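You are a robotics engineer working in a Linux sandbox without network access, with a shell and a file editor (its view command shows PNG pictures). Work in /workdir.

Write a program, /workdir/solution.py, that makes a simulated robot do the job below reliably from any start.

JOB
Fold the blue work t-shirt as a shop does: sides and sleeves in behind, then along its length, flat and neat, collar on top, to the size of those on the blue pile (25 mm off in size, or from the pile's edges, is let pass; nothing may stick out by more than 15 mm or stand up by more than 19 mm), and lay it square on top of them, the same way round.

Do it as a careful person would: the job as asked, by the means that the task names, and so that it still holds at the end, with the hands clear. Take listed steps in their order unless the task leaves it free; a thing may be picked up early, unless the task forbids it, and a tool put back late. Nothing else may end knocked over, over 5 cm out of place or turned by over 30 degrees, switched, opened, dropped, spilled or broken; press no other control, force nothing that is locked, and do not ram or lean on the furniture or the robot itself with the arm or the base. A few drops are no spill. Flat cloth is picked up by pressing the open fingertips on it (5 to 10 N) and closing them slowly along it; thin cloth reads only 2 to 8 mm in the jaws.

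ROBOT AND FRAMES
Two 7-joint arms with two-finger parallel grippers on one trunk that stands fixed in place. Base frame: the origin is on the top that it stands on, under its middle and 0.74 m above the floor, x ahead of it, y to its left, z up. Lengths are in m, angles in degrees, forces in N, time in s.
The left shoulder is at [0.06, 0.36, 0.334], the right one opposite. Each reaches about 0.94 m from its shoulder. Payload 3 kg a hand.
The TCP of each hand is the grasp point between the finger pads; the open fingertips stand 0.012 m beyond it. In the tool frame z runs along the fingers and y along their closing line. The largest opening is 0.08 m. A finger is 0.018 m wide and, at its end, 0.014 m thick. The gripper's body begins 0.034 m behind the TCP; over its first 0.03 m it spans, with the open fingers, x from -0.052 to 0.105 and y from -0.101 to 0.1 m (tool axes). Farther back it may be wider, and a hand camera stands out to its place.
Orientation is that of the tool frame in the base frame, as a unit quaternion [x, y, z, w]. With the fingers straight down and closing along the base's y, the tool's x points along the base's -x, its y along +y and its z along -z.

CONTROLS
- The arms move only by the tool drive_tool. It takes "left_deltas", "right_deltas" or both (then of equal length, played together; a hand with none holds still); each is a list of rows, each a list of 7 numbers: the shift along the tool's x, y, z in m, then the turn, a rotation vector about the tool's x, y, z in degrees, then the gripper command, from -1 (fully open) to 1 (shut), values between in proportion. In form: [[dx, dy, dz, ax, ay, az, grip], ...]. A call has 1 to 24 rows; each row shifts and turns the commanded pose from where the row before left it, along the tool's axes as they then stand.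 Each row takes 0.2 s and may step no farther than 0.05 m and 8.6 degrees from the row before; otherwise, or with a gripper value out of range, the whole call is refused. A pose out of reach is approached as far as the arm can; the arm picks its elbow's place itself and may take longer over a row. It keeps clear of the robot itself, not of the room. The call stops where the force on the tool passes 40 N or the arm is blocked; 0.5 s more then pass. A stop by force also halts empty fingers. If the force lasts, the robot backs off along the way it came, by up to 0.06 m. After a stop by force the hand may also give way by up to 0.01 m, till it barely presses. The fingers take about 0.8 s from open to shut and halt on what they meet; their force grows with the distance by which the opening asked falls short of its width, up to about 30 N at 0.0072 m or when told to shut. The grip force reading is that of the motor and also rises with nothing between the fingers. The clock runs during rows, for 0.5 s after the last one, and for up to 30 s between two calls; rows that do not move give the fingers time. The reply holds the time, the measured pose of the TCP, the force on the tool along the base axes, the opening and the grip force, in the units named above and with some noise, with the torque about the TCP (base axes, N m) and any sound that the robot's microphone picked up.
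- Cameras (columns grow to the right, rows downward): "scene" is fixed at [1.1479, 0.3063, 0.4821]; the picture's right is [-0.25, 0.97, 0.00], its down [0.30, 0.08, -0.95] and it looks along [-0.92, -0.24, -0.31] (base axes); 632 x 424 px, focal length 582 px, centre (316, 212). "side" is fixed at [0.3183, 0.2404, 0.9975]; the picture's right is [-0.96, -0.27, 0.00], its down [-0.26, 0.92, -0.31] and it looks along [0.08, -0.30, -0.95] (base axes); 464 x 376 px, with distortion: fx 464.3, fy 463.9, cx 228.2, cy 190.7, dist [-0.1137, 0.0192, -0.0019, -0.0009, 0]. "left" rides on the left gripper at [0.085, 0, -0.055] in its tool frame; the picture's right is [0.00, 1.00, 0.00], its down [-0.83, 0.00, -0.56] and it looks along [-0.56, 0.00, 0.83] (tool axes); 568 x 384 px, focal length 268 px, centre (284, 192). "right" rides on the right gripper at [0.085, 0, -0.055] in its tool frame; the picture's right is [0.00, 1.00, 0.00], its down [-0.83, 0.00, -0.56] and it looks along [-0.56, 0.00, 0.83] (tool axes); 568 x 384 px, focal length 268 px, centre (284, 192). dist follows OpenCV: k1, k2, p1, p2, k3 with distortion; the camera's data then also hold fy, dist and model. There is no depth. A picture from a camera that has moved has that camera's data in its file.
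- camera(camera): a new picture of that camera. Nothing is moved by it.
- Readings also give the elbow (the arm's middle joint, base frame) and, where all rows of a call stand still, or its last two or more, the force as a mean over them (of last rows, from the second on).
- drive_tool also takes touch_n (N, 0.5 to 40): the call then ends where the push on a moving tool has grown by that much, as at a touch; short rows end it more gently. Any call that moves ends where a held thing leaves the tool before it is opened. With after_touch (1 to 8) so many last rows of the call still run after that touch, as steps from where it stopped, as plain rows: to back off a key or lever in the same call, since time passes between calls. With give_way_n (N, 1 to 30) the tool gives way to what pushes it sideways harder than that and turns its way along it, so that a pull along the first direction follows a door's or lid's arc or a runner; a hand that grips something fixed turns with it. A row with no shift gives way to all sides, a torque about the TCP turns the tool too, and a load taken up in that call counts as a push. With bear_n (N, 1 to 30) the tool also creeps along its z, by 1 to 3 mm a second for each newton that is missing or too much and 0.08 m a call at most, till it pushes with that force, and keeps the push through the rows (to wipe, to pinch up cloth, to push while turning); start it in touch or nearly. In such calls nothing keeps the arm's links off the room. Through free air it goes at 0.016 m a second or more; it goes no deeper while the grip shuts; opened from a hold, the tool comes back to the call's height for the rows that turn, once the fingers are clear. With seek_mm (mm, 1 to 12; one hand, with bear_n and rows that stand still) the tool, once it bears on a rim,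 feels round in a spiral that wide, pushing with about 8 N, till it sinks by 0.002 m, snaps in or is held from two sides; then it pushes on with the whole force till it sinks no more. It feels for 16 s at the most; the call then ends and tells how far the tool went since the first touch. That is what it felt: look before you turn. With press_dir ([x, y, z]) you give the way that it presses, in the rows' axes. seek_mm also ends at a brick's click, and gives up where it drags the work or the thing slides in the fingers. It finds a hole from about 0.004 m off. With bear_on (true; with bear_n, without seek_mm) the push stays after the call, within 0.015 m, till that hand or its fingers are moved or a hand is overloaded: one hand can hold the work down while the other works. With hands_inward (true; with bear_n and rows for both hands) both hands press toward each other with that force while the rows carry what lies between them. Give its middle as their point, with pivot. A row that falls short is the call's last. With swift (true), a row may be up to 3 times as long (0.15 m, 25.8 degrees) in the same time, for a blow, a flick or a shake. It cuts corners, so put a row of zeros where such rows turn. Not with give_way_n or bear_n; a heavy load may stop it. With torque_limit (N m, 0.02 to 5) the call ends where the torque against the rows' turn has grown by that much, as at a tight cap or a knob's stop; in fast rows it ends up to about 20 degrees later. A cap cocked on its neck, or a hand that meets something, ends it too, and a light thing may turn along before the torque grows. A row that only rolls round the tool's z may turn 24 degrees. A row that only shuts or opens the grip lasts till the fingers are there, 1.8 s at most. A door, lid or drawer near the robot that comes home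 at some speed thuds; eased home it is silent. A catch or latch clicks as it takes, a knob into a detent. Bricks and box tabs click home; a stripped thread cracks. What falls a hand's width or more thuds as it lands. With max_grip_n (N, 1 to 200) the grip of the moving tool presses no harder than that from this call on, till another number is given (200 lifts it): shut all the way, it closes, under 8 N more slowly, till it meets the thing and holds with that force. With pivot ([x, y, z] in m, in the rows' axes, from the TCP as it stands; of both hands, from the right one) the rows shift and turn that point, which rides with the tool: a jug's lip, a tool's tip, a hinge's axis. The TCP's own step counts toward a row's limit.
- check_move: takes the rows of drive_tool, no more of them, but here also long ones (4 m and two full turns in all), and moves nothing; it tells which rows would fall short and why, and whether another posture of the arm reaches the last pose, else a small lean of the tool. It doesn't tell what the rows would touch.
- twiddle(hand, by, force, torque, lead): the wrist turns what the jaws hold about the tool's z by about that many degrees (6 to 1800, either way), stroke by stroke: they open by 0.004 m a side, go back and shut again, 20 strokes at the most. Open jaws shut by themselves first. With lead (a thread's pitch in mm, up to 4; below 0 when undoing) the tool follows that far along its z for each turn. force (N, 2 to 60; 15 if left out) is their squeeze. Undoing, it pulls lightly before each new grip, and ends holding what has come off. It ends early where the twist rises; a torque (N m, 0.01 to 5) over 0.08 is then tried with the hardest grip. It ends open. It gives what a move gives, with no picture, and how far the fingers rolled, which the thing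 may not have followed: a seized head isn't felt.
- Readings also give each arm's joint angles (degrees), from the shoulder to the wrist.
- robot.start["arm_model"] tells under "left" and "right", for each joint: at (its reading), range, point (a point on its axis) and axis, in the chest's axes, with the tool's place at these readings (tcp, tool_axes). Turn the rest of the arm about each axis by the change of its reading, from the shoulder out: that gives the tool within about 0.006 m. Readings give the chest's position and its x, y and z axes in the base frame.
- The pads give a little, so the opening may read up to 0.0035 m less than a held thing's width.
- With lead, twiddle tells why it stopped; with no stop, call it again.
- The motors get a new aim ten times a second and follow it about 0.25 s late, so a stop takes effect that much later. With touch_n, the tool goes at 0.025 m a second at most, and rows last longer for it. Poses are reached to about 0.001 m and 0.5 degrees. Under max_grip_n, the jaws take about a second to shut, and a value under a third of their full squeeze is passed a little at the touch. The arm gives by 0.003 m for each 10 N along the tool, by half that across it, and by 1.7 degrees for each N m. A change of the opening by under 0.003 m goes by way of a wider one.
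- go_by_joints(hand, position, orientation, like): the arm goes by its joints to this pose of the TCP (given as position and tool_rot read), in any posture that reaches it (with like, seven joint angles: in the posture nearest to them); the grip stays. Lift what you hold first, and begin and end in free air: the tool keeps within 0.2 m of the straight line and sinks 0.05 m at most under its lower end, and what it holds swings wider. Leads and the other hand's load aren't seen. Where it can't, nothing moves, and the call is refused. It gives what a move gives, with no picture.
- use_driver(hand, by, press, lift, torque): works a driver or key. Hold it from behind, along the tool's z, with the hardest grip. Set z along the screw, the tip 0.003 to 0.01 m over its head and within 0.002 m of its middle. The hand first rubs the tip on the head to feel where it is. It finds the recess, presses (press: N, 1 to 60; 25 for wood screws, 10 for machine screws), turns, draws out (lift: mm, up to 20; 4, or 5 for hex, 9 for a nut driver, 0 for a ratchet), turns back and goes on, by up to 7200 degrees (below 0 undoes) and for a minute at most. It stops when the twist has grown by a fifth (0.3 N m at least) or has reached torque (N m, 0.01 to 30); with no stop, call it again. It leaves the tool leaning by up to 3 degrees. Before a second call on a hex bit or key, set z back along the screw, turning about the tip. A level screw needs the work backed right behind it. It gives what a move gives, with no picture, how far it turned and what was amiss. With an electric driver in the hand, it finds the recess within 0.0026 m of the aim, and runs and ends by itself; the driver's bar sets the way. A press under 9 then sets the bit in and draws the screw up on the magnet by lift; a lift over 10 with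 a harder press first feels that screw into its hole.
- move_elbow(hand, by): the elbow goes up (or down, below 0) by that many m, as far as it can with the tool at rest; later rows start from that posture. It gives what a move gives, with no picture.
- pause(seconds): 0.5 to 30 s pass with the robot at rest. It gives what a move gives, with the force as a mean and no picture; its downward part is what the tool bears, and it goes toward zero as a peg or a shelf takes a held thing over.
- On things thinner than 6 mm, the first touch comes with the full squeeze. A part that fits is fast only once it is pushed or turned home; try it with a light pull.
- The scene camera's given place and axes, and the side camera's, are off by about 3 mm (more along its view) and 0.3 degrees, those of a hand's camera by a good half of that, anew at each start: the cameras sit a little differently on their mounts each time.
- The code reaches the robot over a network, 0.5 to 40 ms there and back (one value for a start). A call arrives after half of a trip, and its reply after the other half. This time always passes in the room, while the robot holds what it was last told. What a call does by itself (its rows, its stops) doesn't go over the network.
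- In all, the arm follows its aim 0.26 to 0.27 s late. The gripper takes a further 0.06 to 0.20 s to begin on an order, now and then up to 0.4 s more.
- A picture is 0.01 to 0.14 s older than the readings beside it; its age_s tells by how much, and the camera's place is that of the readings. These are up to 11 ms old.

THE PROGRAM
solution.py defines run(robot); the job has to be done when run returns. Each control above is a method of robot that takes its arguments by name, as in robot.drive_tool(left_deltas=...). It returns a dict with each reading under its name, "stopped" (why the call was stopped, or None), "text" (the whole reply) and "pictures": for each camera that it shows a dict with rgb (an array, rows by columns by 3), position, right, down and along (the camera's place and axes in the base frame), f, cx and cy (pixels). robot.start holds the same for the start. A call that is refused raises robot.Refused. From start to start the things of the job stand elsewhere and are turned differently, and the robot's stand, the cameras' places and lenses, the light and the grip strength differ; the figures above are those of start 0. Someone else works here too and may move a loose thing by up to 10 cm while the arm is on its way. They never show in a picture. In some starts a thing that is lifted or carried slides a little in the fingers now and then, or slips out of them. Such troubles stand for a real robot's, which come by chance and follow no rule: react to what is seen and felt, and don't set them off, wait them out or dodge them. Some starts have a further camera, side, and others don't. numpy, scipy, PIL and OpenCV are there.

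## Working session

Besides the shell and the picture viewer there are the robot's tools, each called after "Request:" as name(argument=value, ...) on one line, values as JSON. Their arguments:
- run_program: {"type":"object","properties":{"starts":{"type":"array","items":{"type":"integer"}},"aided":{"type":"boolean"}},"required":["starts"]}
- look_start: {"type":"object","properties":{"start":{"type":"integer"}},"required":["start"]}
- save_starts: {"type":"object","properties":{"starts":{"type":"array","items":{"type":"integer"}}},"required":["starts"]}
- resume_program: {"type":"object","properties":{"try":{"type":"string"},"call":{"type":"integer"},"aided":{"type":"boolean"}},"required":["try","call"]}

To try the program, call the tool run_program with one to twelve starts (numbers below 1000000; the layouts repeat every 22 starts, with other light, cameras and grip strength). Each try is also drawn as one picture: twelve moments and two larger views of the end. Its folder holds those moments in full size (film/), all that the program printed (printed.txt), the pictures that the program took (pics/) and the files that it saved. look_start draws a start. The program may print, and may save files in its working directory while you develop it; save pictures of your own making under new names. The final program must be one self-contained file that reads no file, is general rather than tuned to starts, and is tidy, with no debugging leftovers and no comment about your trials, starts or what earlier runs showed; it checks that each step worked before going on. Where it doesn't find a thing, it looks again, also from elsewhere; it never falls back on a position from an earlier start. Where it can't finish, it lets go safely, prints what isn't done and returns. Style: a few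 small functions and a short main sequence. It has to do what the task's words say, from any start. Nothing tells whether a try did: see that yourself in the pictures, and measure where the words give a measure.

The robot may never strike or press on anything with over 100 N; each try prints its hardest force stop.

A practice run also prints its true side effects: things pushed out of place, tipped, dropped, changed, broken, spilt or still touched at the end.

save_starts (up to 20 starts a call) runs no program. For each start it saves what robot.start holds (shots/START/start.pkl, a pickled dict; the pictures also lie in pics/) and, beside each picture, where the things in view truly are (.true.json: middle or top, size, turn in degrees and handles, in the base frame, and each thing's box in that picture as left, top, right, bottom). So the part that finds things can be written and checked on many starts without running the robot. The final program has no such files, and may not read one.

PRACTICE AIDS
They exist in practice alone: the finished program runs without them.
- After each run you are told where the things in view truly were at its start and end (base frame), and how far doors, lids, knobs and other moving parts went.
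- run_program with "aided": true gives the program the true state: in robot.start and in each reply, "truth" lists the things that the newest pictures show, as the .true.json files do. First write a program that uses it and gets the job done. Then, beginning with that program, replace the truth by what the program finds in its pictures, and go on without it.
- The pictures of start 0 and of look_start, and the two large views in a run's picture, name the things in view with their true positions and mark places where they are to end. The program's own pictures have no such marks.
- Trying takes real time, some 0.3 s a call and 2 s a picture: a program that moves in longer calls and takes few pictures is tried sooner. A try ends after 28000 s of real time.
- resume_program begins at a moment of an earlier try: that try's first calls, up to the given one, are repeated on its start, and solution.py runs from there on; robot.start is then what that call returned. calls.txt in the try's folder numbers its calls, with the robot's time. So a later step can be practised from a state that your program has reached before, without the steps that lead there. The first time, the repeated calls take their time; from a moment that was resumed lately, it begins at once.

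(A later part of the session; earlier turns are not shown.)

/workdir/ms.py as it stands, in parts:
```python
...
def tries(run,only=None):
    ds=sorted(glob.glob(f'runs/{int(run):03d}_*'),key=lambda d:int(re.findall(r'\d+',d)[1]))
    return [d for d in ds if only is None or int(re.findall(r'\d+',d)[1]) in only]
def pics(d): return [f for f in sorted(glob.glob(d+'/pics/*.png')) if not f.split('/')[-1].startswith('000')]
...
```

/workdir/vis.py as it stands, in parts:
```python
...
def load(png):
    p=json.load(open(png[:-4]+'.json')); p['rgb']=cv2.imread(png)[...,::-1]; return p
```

```bash
cd /workdir; cut -c1-230 runs/009_start1/log.txt; grep -H '!' runs/009_*/log.txt | cut -c10-230 | grep -v 'start1/' | head -70
```

```text
{'w': 0.04, 'inset': 0.025, 'fs': 6, 'T': 7}
collar [0.18344365 0.29715741] -45.5 0.0018796369741006216
slide 0.07 tl 0.1
[4 12s sim 5.3] over
   l [0.33, 0.305, 0.03] F [-0.2, 0.6, 0.2] w 0.0 q [-23, 12, 27, 166, -23, 19, 72]
   r [0.165, 0.098, 0.032] F [-0.4, -0.4, 0.2] w 0.0 q [58, 25, 15, 140, -22, 17, 49]
[6 86s sim 8.3] touch
   l [0.328, 0.305, 0.018] F [-0.3, 0.3, 0.7] w 0.0 q [-20, 15, 23, 165, -28, 17, 76]
   r [0.166, 0.099, 0.015] F [-0.4, 0.5, 3.3] w 0.0 q [60, 28, 13, 139, -24, 15, 50]
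[7 134s sim 10.2] slid
   l [0.377, 0.256, 0.018] F [1.5, -0.1, 0.8] w 0.0 q [-15, 20, 26, 155, -24, 22, 79]
   r [0.214, 0.05, 0.015] F [-0.9, 0.9, 5.6] w 0.0 q [52, 26, 12, 145, -26, 11, 44]
collar [0.23144365 0.25615741] -45.5 0.003694603275510326
[9 178s sim 13.0] 
   l [0.452, 0.399, 0.245] F [0.3, 0.0, -0.3] w 0.0401 q [-28, -21, 23, 153, 11, 47, 31]
   r [0.4, 0.049, 0.359] F [0.4, -0.1, 0.7] w 0.04 q [24, 12, 20, 99, 19, 94, 41]
     {'centre': [0.372, 0.106, 0.017], 'top_z': 0.056, 'own_corners': [[0.286, -0.129, 0.002], [0.445, 0.28, 0.001], [0.487, 0.261, 0.03], [0.223, -0.028, 0.001]], 'lies_open': 0.4, 'neck': [0.246, 0.24, 0.002]}
{'left': array([0.36698338, 0.31083813]), 'right': array([0.17265349, 0.12337576])}
[12 387s sim 24.9] pinch
   l [0.365, 0.31, 0.015] F [-0.38, 0.34, 5.87] w 0.0034 q [4, 18, -7, 164, -49, -3, 91]
   r [0.174, 0.125, 0.015] F [0.31, -0.32, 5.93] w 0.0056 q [57, 31, 16, 134, -27, 18, 52]
[15 546s sim 30.0] hang
   l [0.47, -0.203, 0.694] F [-0.01, -0.24, -0.63] w 0.0026 q [11, 20, 50, 61, 10, 69, 54]
   r [0.206, -0.202, 0.697] F [-0.17, -0.17, -0.5] w 0.0054 q [14, -32, 33, 92, -28, 142, 21]
[16 549s sim 30.0] 
   l [0.47, -0.203, 0.694] F [-0.01, -0.24, -0.63] w 0.0026 q [11, 20, 50, 61, 10, 69, 54]
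   r [0.206, -0.202, 0.697] F [-0.17, -0.17, -0.5] w 0.0054 q [14, -32, 33, 92, -28, 142, 21]
     {'centre': [0.337, -0.209, 0.417], 'top_z': 0.7, 'own_corners': [[0.163, -0.269, 0.077], [0.503, -0.241, 0.061], [0.497, -0.152, 0.494], [0.194, -0.179, 0.493]], 'lies_open': 0.1, 'neck': [0.346, -0.186, 0.651]}
[17 678s sim 35.5] laid
   l [0.47, 0.171, 0.28] F [-0.1, -0.3, 0.2] w 0.0021 q [71, -18, -52, 140, 10, 53, 17]
   r [0.199, 0.168, 0.277] F [-0.3, -0.6, -0.5] w 0.0051 q [23, 28, 60, 102, -17, 86, 87]
[20 799s sim 40.6] let go B
   l [0.476, 0.33, 0.148] F [-0.7, -0.5, 0.3] w 0.0021 q [99, -12, -102, 146, 12, 43, -10]
   r [0.502, -0.219, 0.361] F [-0.5, -0.1, 0.4] w 0.0398 q [-20, 7, 36, 105, 5, 102, 16]
[22 805s sim 40.6] 
   l [0.476, 0.33, 0.148] F [-0.7, -0.5, 0.3] w 0.0021 q [99, -12, -102, 146, 12, 43, -10]
   r [0.502, -0.219, 0.361] F [-0.5, -0.1, 0.4] w 0.0398 q [-20, 7, 36, 105, 5, 102, 16]
     {'centre': [0.361, 0.103, 0.019], 'top_z': 0.15, 'own_corners': [[0.128, -0.205, 0.015], [0.478, -0.221, 0.012], [0.488, 0.247, 0.001], [0.212, 0.23, 0.001]], 'lies_open': 0.57, 'neck': [0.448, 0.277, 0.032]}
hem 0.35036552341804406
[ 0.37111163 -0.21611367] [ 0.3713628  -0.21061941]
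[25 1032s sim 51.6] pinch
   l [0.476, 0.33, 0.148] F [0.03, -0.06, -0.19] w 0.0021 q [99, -12, -102, 146, 12, 43, -10]
   r [0.372, -0.187, 0.015] F [-0.23, 1.23, 5.67] w 0.0048 q [7, 21, 11, 156, -51, 5, 70]
[27 1114s sim 55.2] line up
   l [0.477, 0.188, 0.572] F [0.1, -1.3, -1.0] w 0.0021 q [62, -16, -32, 97, -6, 101, 29]
   r [0.478, -0.39, 0.567] F [-0.2, 0.6, -0.5] w 0.0047 q [-30, -20, 20, 103, 6, 101, -10]
[28 1175s sim 58.8] taut
   l [0.477, 0.237, 0.572] F [-0.7, -6.3, -0.5] w 0.0021 q [59, -20, -33, 99, -9, 102, 26]
   r [0.481, -0.437, 0.569] F [0.6, 6.8, -1.8] w 0.0038 q [-32, -18, 17, 101, 4, 101, -15]
half 0.33730000000000004
[31 1236s sim 61.7] near
   l [0.2, 0.239, 0.299] F [-0.4, -7.4, -0.6] w 0.0021 q [53, -45, -29, 160, 4, 96, 37]
   r [0.199, -0.438, 0.3] F [-0.4, 7.6, -0.5] w 0.0038 q [-29, -44, 14, 162, -6, 101, -21]
[35 1312s sim 64.9] down
   l [0.48, 0.237, 0.029] F [-0.7, -7.2, -0.4] w 0.0021 q [51, 27, -30, 139, 34, 31, -9]
   r [0.483, -0.439, 0.029] F [0.0, 6.5, 0.6] w 0.0038 q [-28, 23, 15, 141, -18, 27, 3]
[41 1367s sim 69.4] strip
   l [0.422, 0.149, 0.419] F [-1.4, 0.3, 0.4] w 0.0798 q [65, -6, -39, 110, 10, 106, 27]
   r [0.417, -0.248, 0.419] F [-0.1, 0.0, -0.2] w 0.0796 q [-19, -13, 29, 116, 11, 109, 8]
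     {'centre': [0.378, -0.118, 0.008], 'top_z': 0.045, 'own_corners': [[0.244, -0.5, 0.007], [0.399, -0.383, 0.002], [0.381, 0.098, 0.001], [0.244, -0.061, 0.001]], 'lies_open': 0.57, 'neck': [0.382, 0.168, 0.002]}
start0/log.txt:    ! 7 stopped in row 6 (left hand): the force on the tool passed its limit at 45 N (the readings are from after the stop); the commanded pose is now the measured one
start0/log.txt:    ! 10 left hand out of reach, approached as far as the arm can: row 8 (row 8: the arm would meet the other arm; short by 0.013 m and 0.0 degrees)
start0/log.txt:    ! 15 stopped in row 11 (right hand): the held thing left the tool; the commanded pose is now the measured one
start10/log.txt:    ! 7 stopped in row 6 (left hand): the force on the tool passed its limit at 40 N (the readings are from after the stop); the commanded pose is now the measured one
start11/log.txt:    ! 7 stopped in row 6 (left hand): the force on the tool passed its limit at 40 N (the readings are from after the stop); the commanded pose is now the measured one
start11/log.txt:    ! 10 left hand out of reach, approached as far as the arm can: row 7 (row 7: the arm would meet the other arm; short by 0.006 m and 0.0 degrees)
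start16/log.txt:    ! 7 stopped in row 6 (left hand): the force on the tool passed its limit at 44 N (the readings are from after the stop); the commanded pose is now the measured one
start16/log.txt:    ! 10 left hand out of reach, approached as far as the arm can: row 9 (row 9: the arm would meet the robot's body; short by 0.017 m and 0.0 degrees)
start16/log.txt:    ! 10 the left upper arm leant on something, up to 37 N
start16/log.txt:    ! 10 stopped in row 10 (left hand): the arm was blocked; the commanded pose is now the measured one
start16/log.txt:    ! 11 left hand out of reach, approached as far as the arm can: row 8 (row 8: the arm would meet the robot's body; short by 0.004 m and 0.0 degrees)
start16/log.txt:    ! 12 the left upper arm leant on something, up to 15 N
start16/log.txt:    ! 15 the left upper arm leant on something, up to 108 N
start16/log.txt:    ! 15 hardest press of base, trunk or arm so far: 96 N
start16/log.txt:    ! 15 stopped in row 4 (left hand): the arm was blocked (upper arm on something outside); the commanded pose is now the measured one
start16/log.txt:    ! 17 left hand out of reach, approached as far as the arm can: row 7 (row 7: the arm would meet the other arm; short by 0.023 m and 3.0 degrees)
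start16/log.txt:    ! 17 the left upper arm leant on something, up to 9 N
start16/log.txt:    ! 17 hardest press of base, trunk or arm so far: 96 N
start16/log.txt:    ! 18 left hand out of reach, approached as far as the arm can: row 8 (row 8: the arm would meet the robot's body; short by 0.043 m and 2.0 degrees)
start16/log.txt:    ! 18 hardest press of base, trunk or arm so far: 96 N
start16/log.txt:    ! 20 hardest press of base, trunk or arm so far: 96 N
start16/log.txt:    ! 21 hardest press of base, trunk or arm so far: 96 N
start16/log.txt:    ! 24 hardest press of base, trunk or arm so far: 96 N
start16/log.txt:    ! 25 hardest press of base, trunk or arm so far: 96 N
start16/log.txt:    ! 26 hardest press of base, trunk or arm so far: 96 N
start16/log.txt:    ! 28 hardest press of base, trunk or arm so far: 96 N
start16/log.txt:    ! 29 hardest press of base, trunk or arm so far: 96 N
start16/log.txt:    ! 30 hardest press of base, trunk or arm so far: 96 N
start16/log.txt:    ! 33 hardest press of base, trunk or arm so far: 96 N
start16/log.txt:    ! 37 hardest press of base, trunk or arm so far: 96 N
start16/log.txt:    ! 39 hardest press of base, trunk or arm so far: 96 N
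start16/log.txt:    ! 40 hardest press of base, trunk or arm so far: 96 N
start2/log.txt:    ! 7 stopped in row 6 (left hand): the force on the tool passed its limit at 40 N (the readings are from after the stop); the commanded pose is now the measured one
start2/log.txt:    ! 10 left hand out of reach, approached as far as the arm can: row 8 (row 8: the arm would meet the other arm; short by 0.018 m and 0.0 degrees)
start3/log.txt:    ! 7 stopped in row 7 (left hand): the force on the tool passed its limit at 40 N (the readings are from after the stop); the commanded pose is now the measured one
start4/log.txt:    ! 7 stopped in row 7 (left hand): the force on the tool passed its limit at 40 N (the readings are from after the stop); the commanded pose is now the measured one
start4/log.txt:    ! 12 stopped in row 5 (left hand): the held thing left the tool; the commanded pose is now the measured one
start6/log.txt:    ! 7 stopped in row 6 (left hand): the force on the tool passed its limit at 40 N (the readings are from after the stop); the commanded pose is now the measured one
start7/log.txt:    ! 7 stopped in row 7 (left hand): the force on the tool passed its limit at 40 N (the readings are from after the stop); the commanded pose is now the measured one
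start8/log.txt:    ! 7 stopped in row 6 (left hand): the force on the tool passed its limit at 40 N (the readings are from after the stop); the commanded pose is now the measured one
start8/log.txt:    ! 10 left hand out of reach, approached as far as the arm can: row 9 (row 9: the arm would meet the other arm; short by 0.024 m and 0.0 degrees)
start8/log.txt:    ! 27 stopped in row 13 (right hand): the held thing left the tool; the commanded pose is now the measured one
start9/log.txt:    ! 7 stopped in row 6 (left hand): the force on the tool passed its limit at 42 N (the readings are from after the stop); the commanded pose is now the measured one
start9/log.txt:    ! 10 left hand out of reach, approached as far as the arm can: row 8 (row 8: the arm would meet the robot's body; short by 0.007 m and 0.0 degrees)
```

```bash
cd /workdir; python3 ms.py 9:1 all 4 480
```

```text
(no output)
```

View /workdir/pics/s.png

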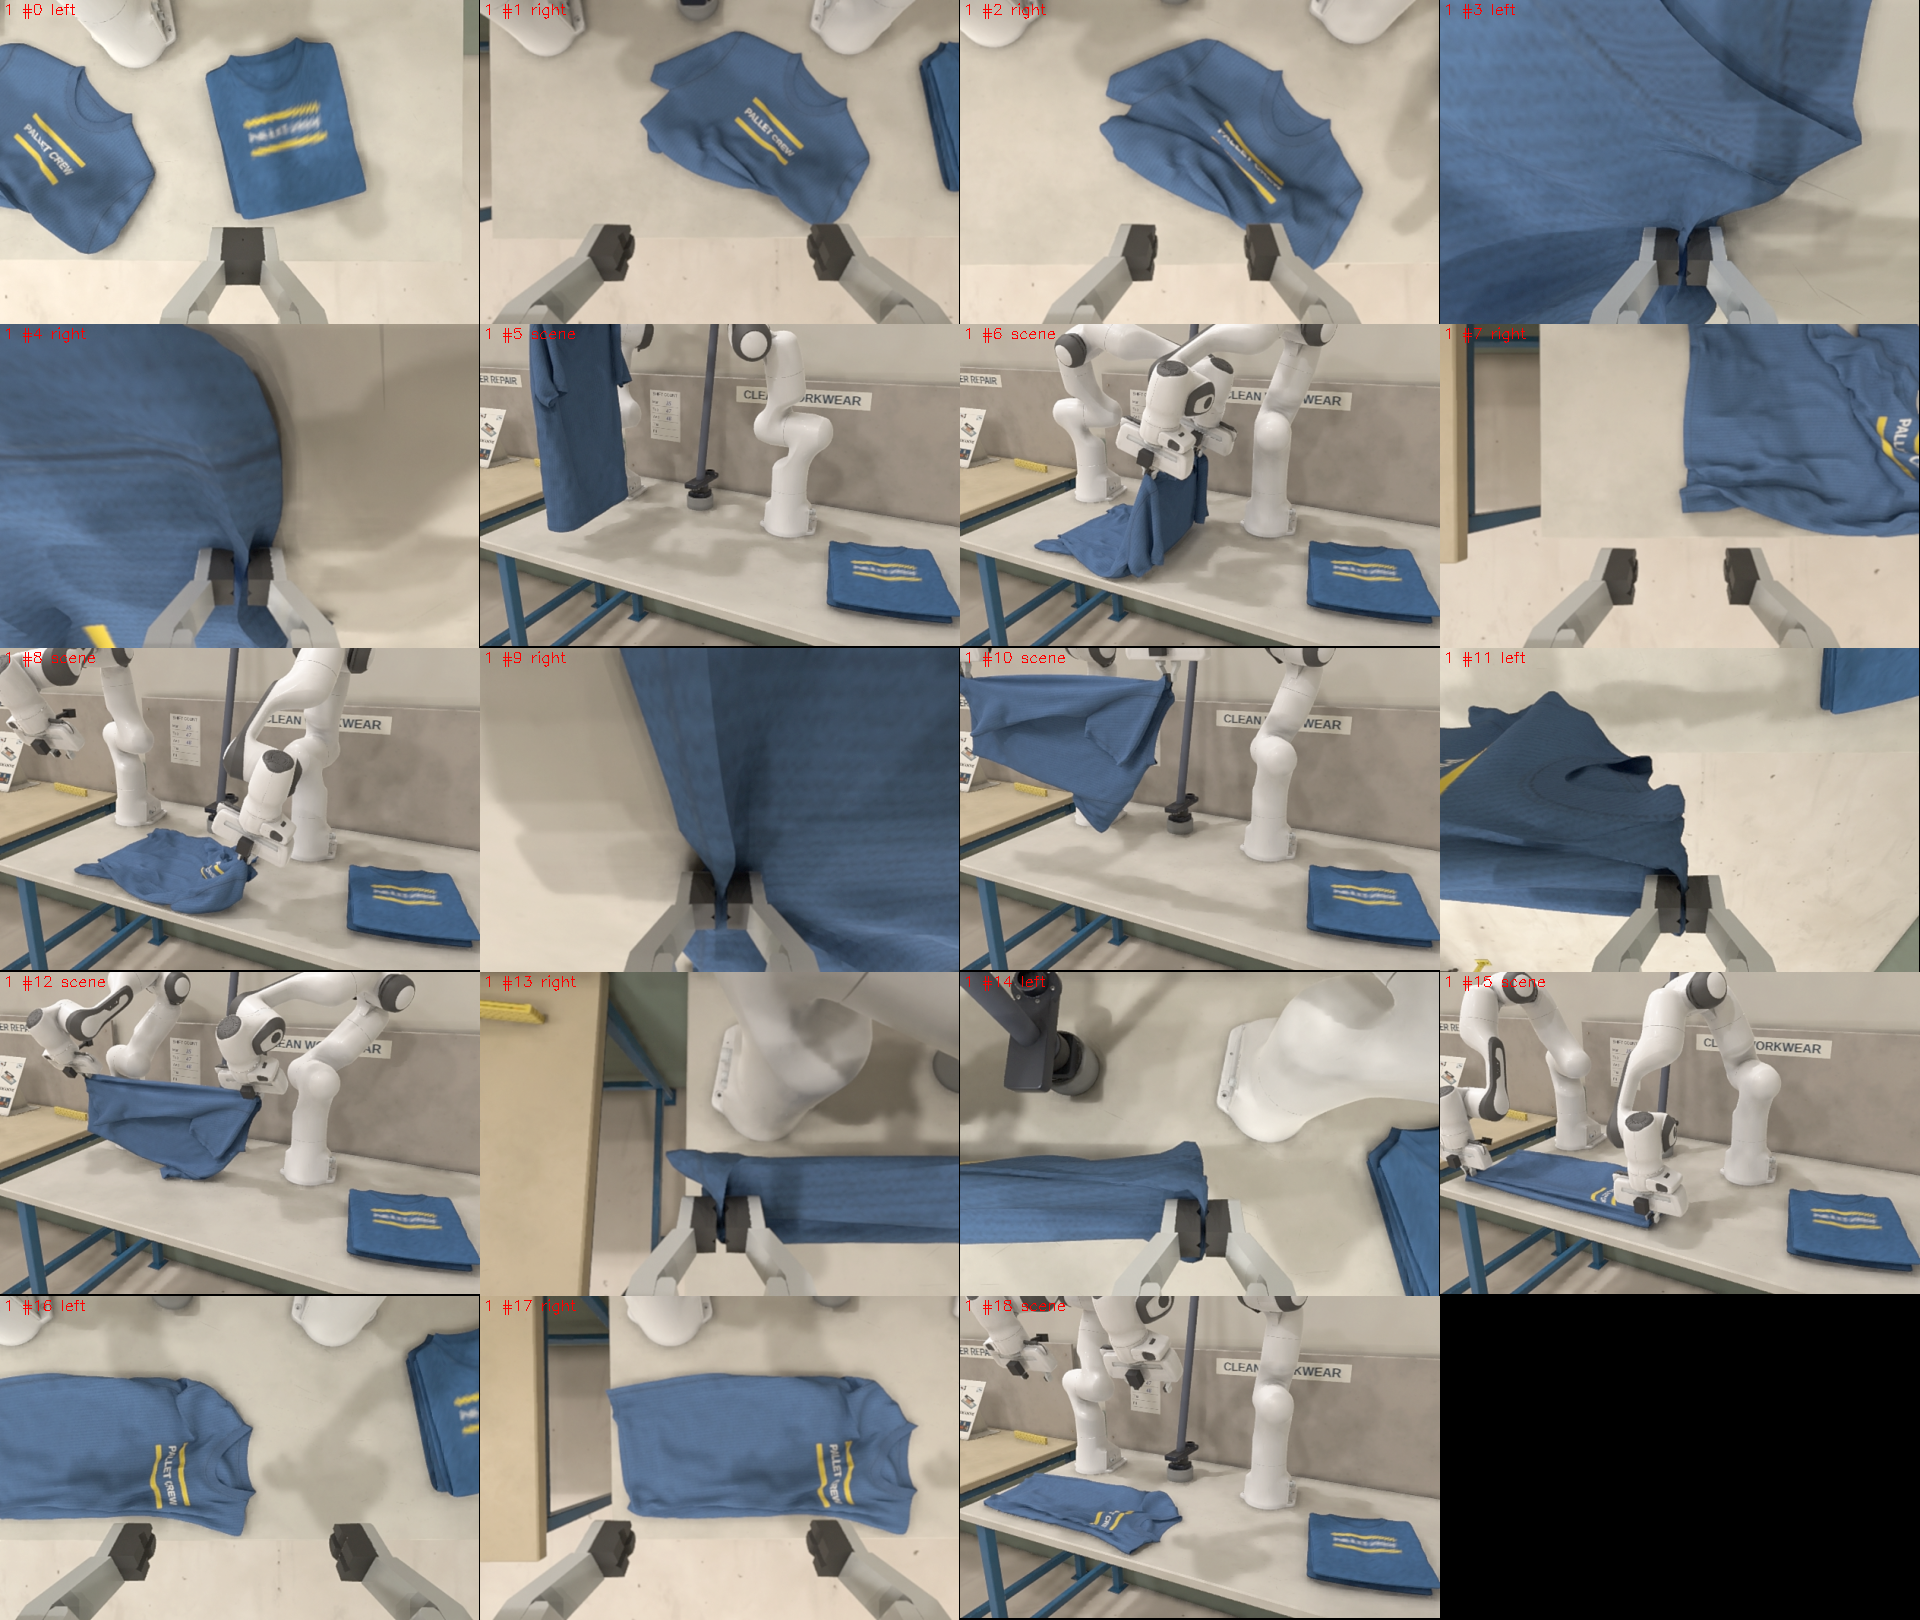

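```bash
cd /workdir; python3 ms.py 9:0,2,3,4,6,7,9,11 7,10,12,17 4 440
```

```text
(no output)
```

View /workdir/pics/s.png

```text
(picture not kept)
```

```bash
cd /workdir; for s in 0 2 3 4 6 7 8 9 10 11 16; do echo "== $s $(head -1 runs/009_start$s/log.txt)"; grep -A2 -E 'touch|slid$' runs/009_start$s/log.txt | grep '   l' | cut -c1-110;  grep -A2 -E '\] pinch|\] hang|\] taut' runs/009_start$s/log.txt | grep -v '^--' | awk '/^\[/{printf "%s %s| ", $4,$5} /^   [lr]/{for(i=1;i<=NF;i++) if($i=="w") printf "%s ", $(i+1)}'; echo; grep -E '^hem|^half|^slide' runs/009_start$s/log.txt | cut -c1-22| tr '\n' ' '; echo; done
```

```text
== 0 {'w': 0.04, 'inset': 0.008}
   l [0.268, 0.226, 0.017] F [0.1, 0.5, 2.7] w 0.0 q [6, 13, 18, 169, -29, 14, 109]
   l [0.308, 0.2, 0.018] F [0.2, -0.3, -0.5] w 0.0 q [5, 16, 21, 162, -25, 18, 107]
26.9] pinch| 0.0053 0.0045 29.6] hang| 0.005 0.0 53.3] pinch| 0.0044 0.0045 58.8] taut| 0.0037 0.0039 
slide 0.11 tl 0.1 hem 0.2890882218285622 half 0.29045 
== 2 {'w': 0.06, 'inset': 0.008, 'y0': -0.15, 'zb': 0.33, 'zl': 0.17}
   l [0.3, 0.303, 0.018] F [-0.6, -0.5, 1.8] w 0.0002 q [-11, 13, 17, 170, -25, 13, 91]
   l [0.335, 0.283, 0.018] F [-0.1, -0.3, 3.7] w 0.0002 q [-10, 15, 19, 164, -22, 17, 91]
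30.9] pinch| 0.0041 0.0027 36.6] hang| 0.0043 0.0027 55.6] pinch| 0.0042 0.0027 61.0] taut| 0.0045 0.0031 
slide 0.12 tl 0.115000 hem 0.3871136783943445 half 0.30745 
== 3 {'w': 0.05, 'inset': 0.015, 'n': 1, 'fs': 3, 'pr': [0.16, -0.2]}
   l [0.296, 0.284, 0.018] F [-0.5, -0.8, 2.4] w 0.0003 q [25, 12, -5, 170, 8, 12, 70]
   l [0.351, 0.249, 0.018] F [0.5, 0.3, 2.3] w 0.0003 q [27, 16, -5, 160, 7, 18, 73]
21.9] pinch| 0.0031 0.004 27.1] hang| 0.0031 0.0037 41.9] pinch| 0.0031 0.0036 48.1] taut| 0.0031 0.0034 
slide 0.105 tl 0.1 hem 0.3364312708414603 half 0.31935 
== 4 {'w': 0.03, 'inset': 0.008, 'h': 0.27, 'T': 7}
   l [0.312, 0.308, 0.018] F [0.3, 0.4, 0.4] w 0.0 q [-3, 12, 10, 169, -16, 13, 74]
   l [0.356, 0.274, 0.017] F [0.4, 1.1, 10.7] w 0.0 q [0, 16, 13, 161, -13, 18, 76]
25.4] pinch| 0.01 0.0102 31.3] hang| 0.0023 0.0027 51.1] pinch| 0.0023 0.0079 58.6] taut| 0.0035 0.0024 
slide 0.09 tl 0.1 hem 0.3149999999999999 half 0.343450000000000 
== 6 {'w': 0.05, 'inset': 0.0, 'n': 5, 'zb': 0.2, 'h': 0.27}
   l [0.324, 0.222, 0.018] F [-0.1, -0.1, 2.4] w 0.0001 q [4, 16, 18, 162, -21, 19, 106]
   l [0.376, 0.198, 0.019] F [0.5, -0.1, 1.8] w 0.0001 q [5, 20, 18, 152, -19, 24, 105]
26.2] pinch| 0.0024 0.003 31.3] hang| 0.0024 0.0026 52.5] pinch| 0.0024 0.0087 58.8] taut| 0.0024 0.0034 
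slide 0.06 tl 0.1 hem 0.407276318977669 half 0.32475 
== 7 {'w': 0.03, 'inset': 0.02, 'T': 6, 'bulge': 0.03}
   l [0.311, 0.234, 0.018] F [-0.3, 0.7, 2.2] w 0.0 q [4, 15, 17, 165, -21, 16, 98]
   l [0.371, 0.194, 0.018] F [-1.0, -0.3, 2.2] w 0.0 q [5, 20, 18, 153, -18, 23, 98]
20.8] pinch| 0.0027 0.0002 25.9] hang| 0.0027 0.0002 46.6] pinch| 0.0026 0.0032 53.9] taut| 0.0026 0.0032 
slide 0.075 tl 0.1 hem 0.1501199520383616 half 0.3534 
== 8 {'w': 0.04, 'inset': 0.005, 'x0': 0.31, 'y0': -0.12, 'T': 10}
   l [0.295, 0.262, 0.017] F [0.0, -0.3, 3.4] w 0.0002 q [-12, 14, 24, 168, -34, 15, 108]
   l [0.327, 0.245, 0.017] F [1.1, -0.8, 10.6] w 0.0002 q [-12, 17, 26, 162, -31, 19, 106]
20.7] pinch| 0.0034 0.0019 25.8] hang| 0.0034 0.0019 47.1] pinch| 0.0036 0.0022 54.1] taut| 0.0036 0.0006 
slide 0.1 tl 0.1 hem 0.3149634899476446 half 0.338999999999999 
== 9 {'w': 0.04, 'inset': 0.012, 'rad': 0.28, 'y0': -0.25, 'xa': 0.44}
   l [0.292, 0.262, 0.017] F [0.0, -0.2, 2.7] w 0.0 q [-12, 14, 24, 168, -36, 15, 111]
   l [0.323, 0.247, 0.018] F [-0.4, 0.0, 1.8] w 0.0 q [-12, 17, 26, 163, -32, 18, 109]
25.6] pinch| 0.005 0.0016 30.8] hang| 0.0044 0.0 51.0] pinch| 0.0043 0.0052 58.3] taut| 0.0048 0.0037 
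slide 0.09 tl 0.105000 hem 0.1504160895649132 half 0.336400000000000 
== 10 {'w': 0.025, 'inset': 0.005, 'xa': 0.54, 'bulge': 0.03}
   l [0.314, 0.193, 0.018] F [0.2, -0.9, 0.6] w 0.0 q [3, 17, 24, 160, -26, 20, 104]
   l [0.353, 0.164, 0.017] F [0.4, -0.3, 3.9] w 0.0 q [4, 21, 24, 152, -24, 25, 104]
29.7] pinch| 0.0023 0.0 34.8] hang| 0.0021 0.0 55.7] pinch| 0.0021 0.0001 63.4] taut| 0.0021 0.0001 
slide 0.05 tl 0.1 hem 0.1656411784551172 half 0.35285 
== 11 {'w': 0.04, 'inset': 0.0, 'n': 2, 'h': 0.33, 'T': 6}
   l [0.297, 0.295, 0.018] F [-1.0, 0.2, 1.6] w 0.0004 q [-17, 14, 22, 170, -33, 14, 96]
   l [0.329, 0.276, 0.018] F [0.7, -1.2, 0.0] w 0.0004 q [-16, 16, 24, 164, -29, 17, 96]
25.1] pinch| 0.0045 0.0005 30.8] hang| 0.0046 0.0006 49.6] pinch| 0.0045 0.0031 56.7] taut| 0.004 0.0031 
slide 0.125 tl 0.12000 hem 0.1174436034869503 half 0.35245 
== 16 {'w': 0.05, 'inset': 0.01, 'T': 2.5, 'fs': 5}
   l [0.266, 0.218, 0.018] F [0.2, 0.1, 3.4] w 0.0001 q [17, 12, 12, 170, -19, 13, 119]
   l [0.31, 0.203, 0.017] F [0.1, -0.4, 5.1] w 0.0001 q [16, 15, 12, 162, -17, 17, 116]
22.2] pinch| 0.0 0.0 23.7] hang| 0.0 0.0 49.0] pinch| 0.0 0.0066 59.5] taut| 0.0 0.0059 
slide 0.12 tl 0.105000 hem 0.4438062640387132 half 0.354099999999999 
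```

```bash
cd /workdir; python3 ms.py 9:0,2,3,4,6,7,8,9,10,11 2,3,4 6 320
```

```text
(no output)
```

View /workdir/pics/s.png

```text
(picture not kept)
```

```bash
cd /workdir; for s in 0 3 7 9 10 11; do echo "== $s"; sed -n '/^collar/,/hang/p' runs/009_start$s/log.txt | grep -v -e '!' -e centre | tail -5 | cut -c1-150; sed -n 10,13p runs/009_start$s/calls.txt | tr '\n' ';'; echo; done
```

```text
== 0
{'left': array([0.26971902, 0.25705543]), 'right': array([0.11973113, 0.03252061])}
[12 355s sim 26.9] pinch
   l [0.306, 0.272, 0.015] F [-0.53, -0.7, 5.81] w 0.0053 q [-62, -52, 116, 166, 105, 47, 13]
   r [0.155, 0.035, 0.015] F [-0.16, -0.63, 6.09] w 0.0045 q [59, 23, 12, 150, -23, 9, 38]
[15 465s sim 29.6] hang
10 16.8 s drive_tool;11 19.1 s drive_tool;12 26.9 s drive_tool;13 26.9 s camera;
== 3
{'left': array([0.31774844, 0.29791343]), 'right': array([0.18015037, 0.06558657])}
[12 250s sim 21.9] pinch
   l [0.321, 0.298, 0.015] F [-0.06, -0.51, 5.31] w 0.0031 q [-77, -41, 120, 164, 102, 35, 7]
   r [0.181, 0.066, 0.015] F [-0.05, -0.22, 5.06] w 0.004 q [51, 27, 17, 143, -34, 14, 40]
[15 384s sim 27.1] hang
10 18.4 s drive_tool;11 19.6 s drive_tool;12 21.9 s drive_tool;13 21.9 s camera;
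== 7
{'left': array([0.34115021, 0.24415368]), 'right': array([0.19409767, 0.01771262])}
[12 243s sim 20.8] pinch
   l [0.343, 0.243, 0.015] F [-0.39, 0.15, 5.4] w 0.0027 q [23, 18, -9, 167, -32, -6, 104]
   r [0.194, 0.019, 0.015] F [0.38, -0.65, 5.54] w 0.0002 q [47, 24, 14, 150, -41, 9, 44]
[15 378s sim 25.9] hang
10 17.0 s drive_tool;11 18.1 s drive_tool;12 20.8 s drive_tool;13 20.9 s camera;
== 9
{'left': array([0.27418856, 0.29867906]), 'right': array([0.15614539, 0.05584206])}
[12 357s sim 25.6] pinch
   l [0.321, 0.315, 0.015] F [-0.6, -0.51, 5.51] w 0.005 q [-74, -49, 117, 165, 104, 44, 10]
   r [0.211, 0.055, 0.016] F [1.1, -0.51, 5.87] w 0.0016 q [45, 27, 20, 143, -19, 17, 27]
[15 515s sim 30.8] hang
10 15.9 s drive_tool;11 18.5 s drive_tool;12 25.6 s drive_tool;13 25.6 s camera;
== 10
{'left': array([0.31515152, 0.22672733]), 'right': array([0.15316599, 0.01069564])}
[12 395s sim 29.7] pinch
   l [0.318, 0.226, 0.015] F [0.26, -0.64, 5.79] w 0.0023 q [33, 18, -17, 168, -44, -8, 114]
   r [0.153, 0.012, 0.015] F [0.42, 0.22, 5.66] w 0.0 q [56, 22, 11, 153, -39, 6, 53]
[15 547s sim 34.8] hang
10 17.0 s drive_tool;11 18.1 s drive_tool;12 29.7 s drive_tool;13 29.7 s camera;
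== 11
{'left': array([0.26902968, 0.34586397]), 'right': array([0.12539715, 0.11721862])}
[12 366s sim 25.1] pinch
   l [0.334, 0.362, 0.016] F [0.07, -0.26, 5.92] w 0.0045 q [-106, -30, 131, 162, 98, 22, -11]
   r [0.21, 0.101, 0.016] F [0.38, 0.06, 5.63] w 0.0005 q [49, 30, 19, 134, -8, 24, 30]
[15 550s sim 30.8] hang
10 15.2 s drive_tool;11 18.2 s drive_tool;12 25.1 s drive_tool;13 25.1 s camera;
```

```bash
cd /workdir; cat > tv.py <<'E'
"""tv.py RUN:starts idxlist z [x0 x1 y0 y1 res cols]: gridded top views"""
import sys,cv2,numpy as np,vis,ms
run,_,only=sys.argv[1].partition(':'); only=[int(x) for x in only.split(',')] if only else None
z=float(sys.argv[3]); b=[float(a) for a in sys.argv[4:]] or [0.05,0.6,-0.55,0.4,0.001,2]
ims=[]
for d in ms.tries(run,only):
    P=ms.pics(d)
    for i in sys.argv[2].split(','):
        if not -len(P)<=int(i)<len(P): continue
        im=vis.top(vis.load(P[int(i)]),z,b[0:2],b[2:4],b[4]); im=(255*(im/255.)**0.7).astype('u1')
        cv2.putText(im,d.split('start')[-1]+' #'+i,(30,32),0,.6,(0,0,255),2); ims.append(im)
c=int(b[5])
while len(ims)%c: ims.append(0*ims[0])
cv2.imwrite('pics/s.png',np.vstack([np.hstack(ims[i:i+c]) for i in range(0,len(ims),c)]))
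E
python3 tv.py 9:2,3 7,17 0.005; cp pics/s.png pics/s2.png; python3 ms.py 9:2,3 5,6,10,12 4 480
```

```text
(no output)
```

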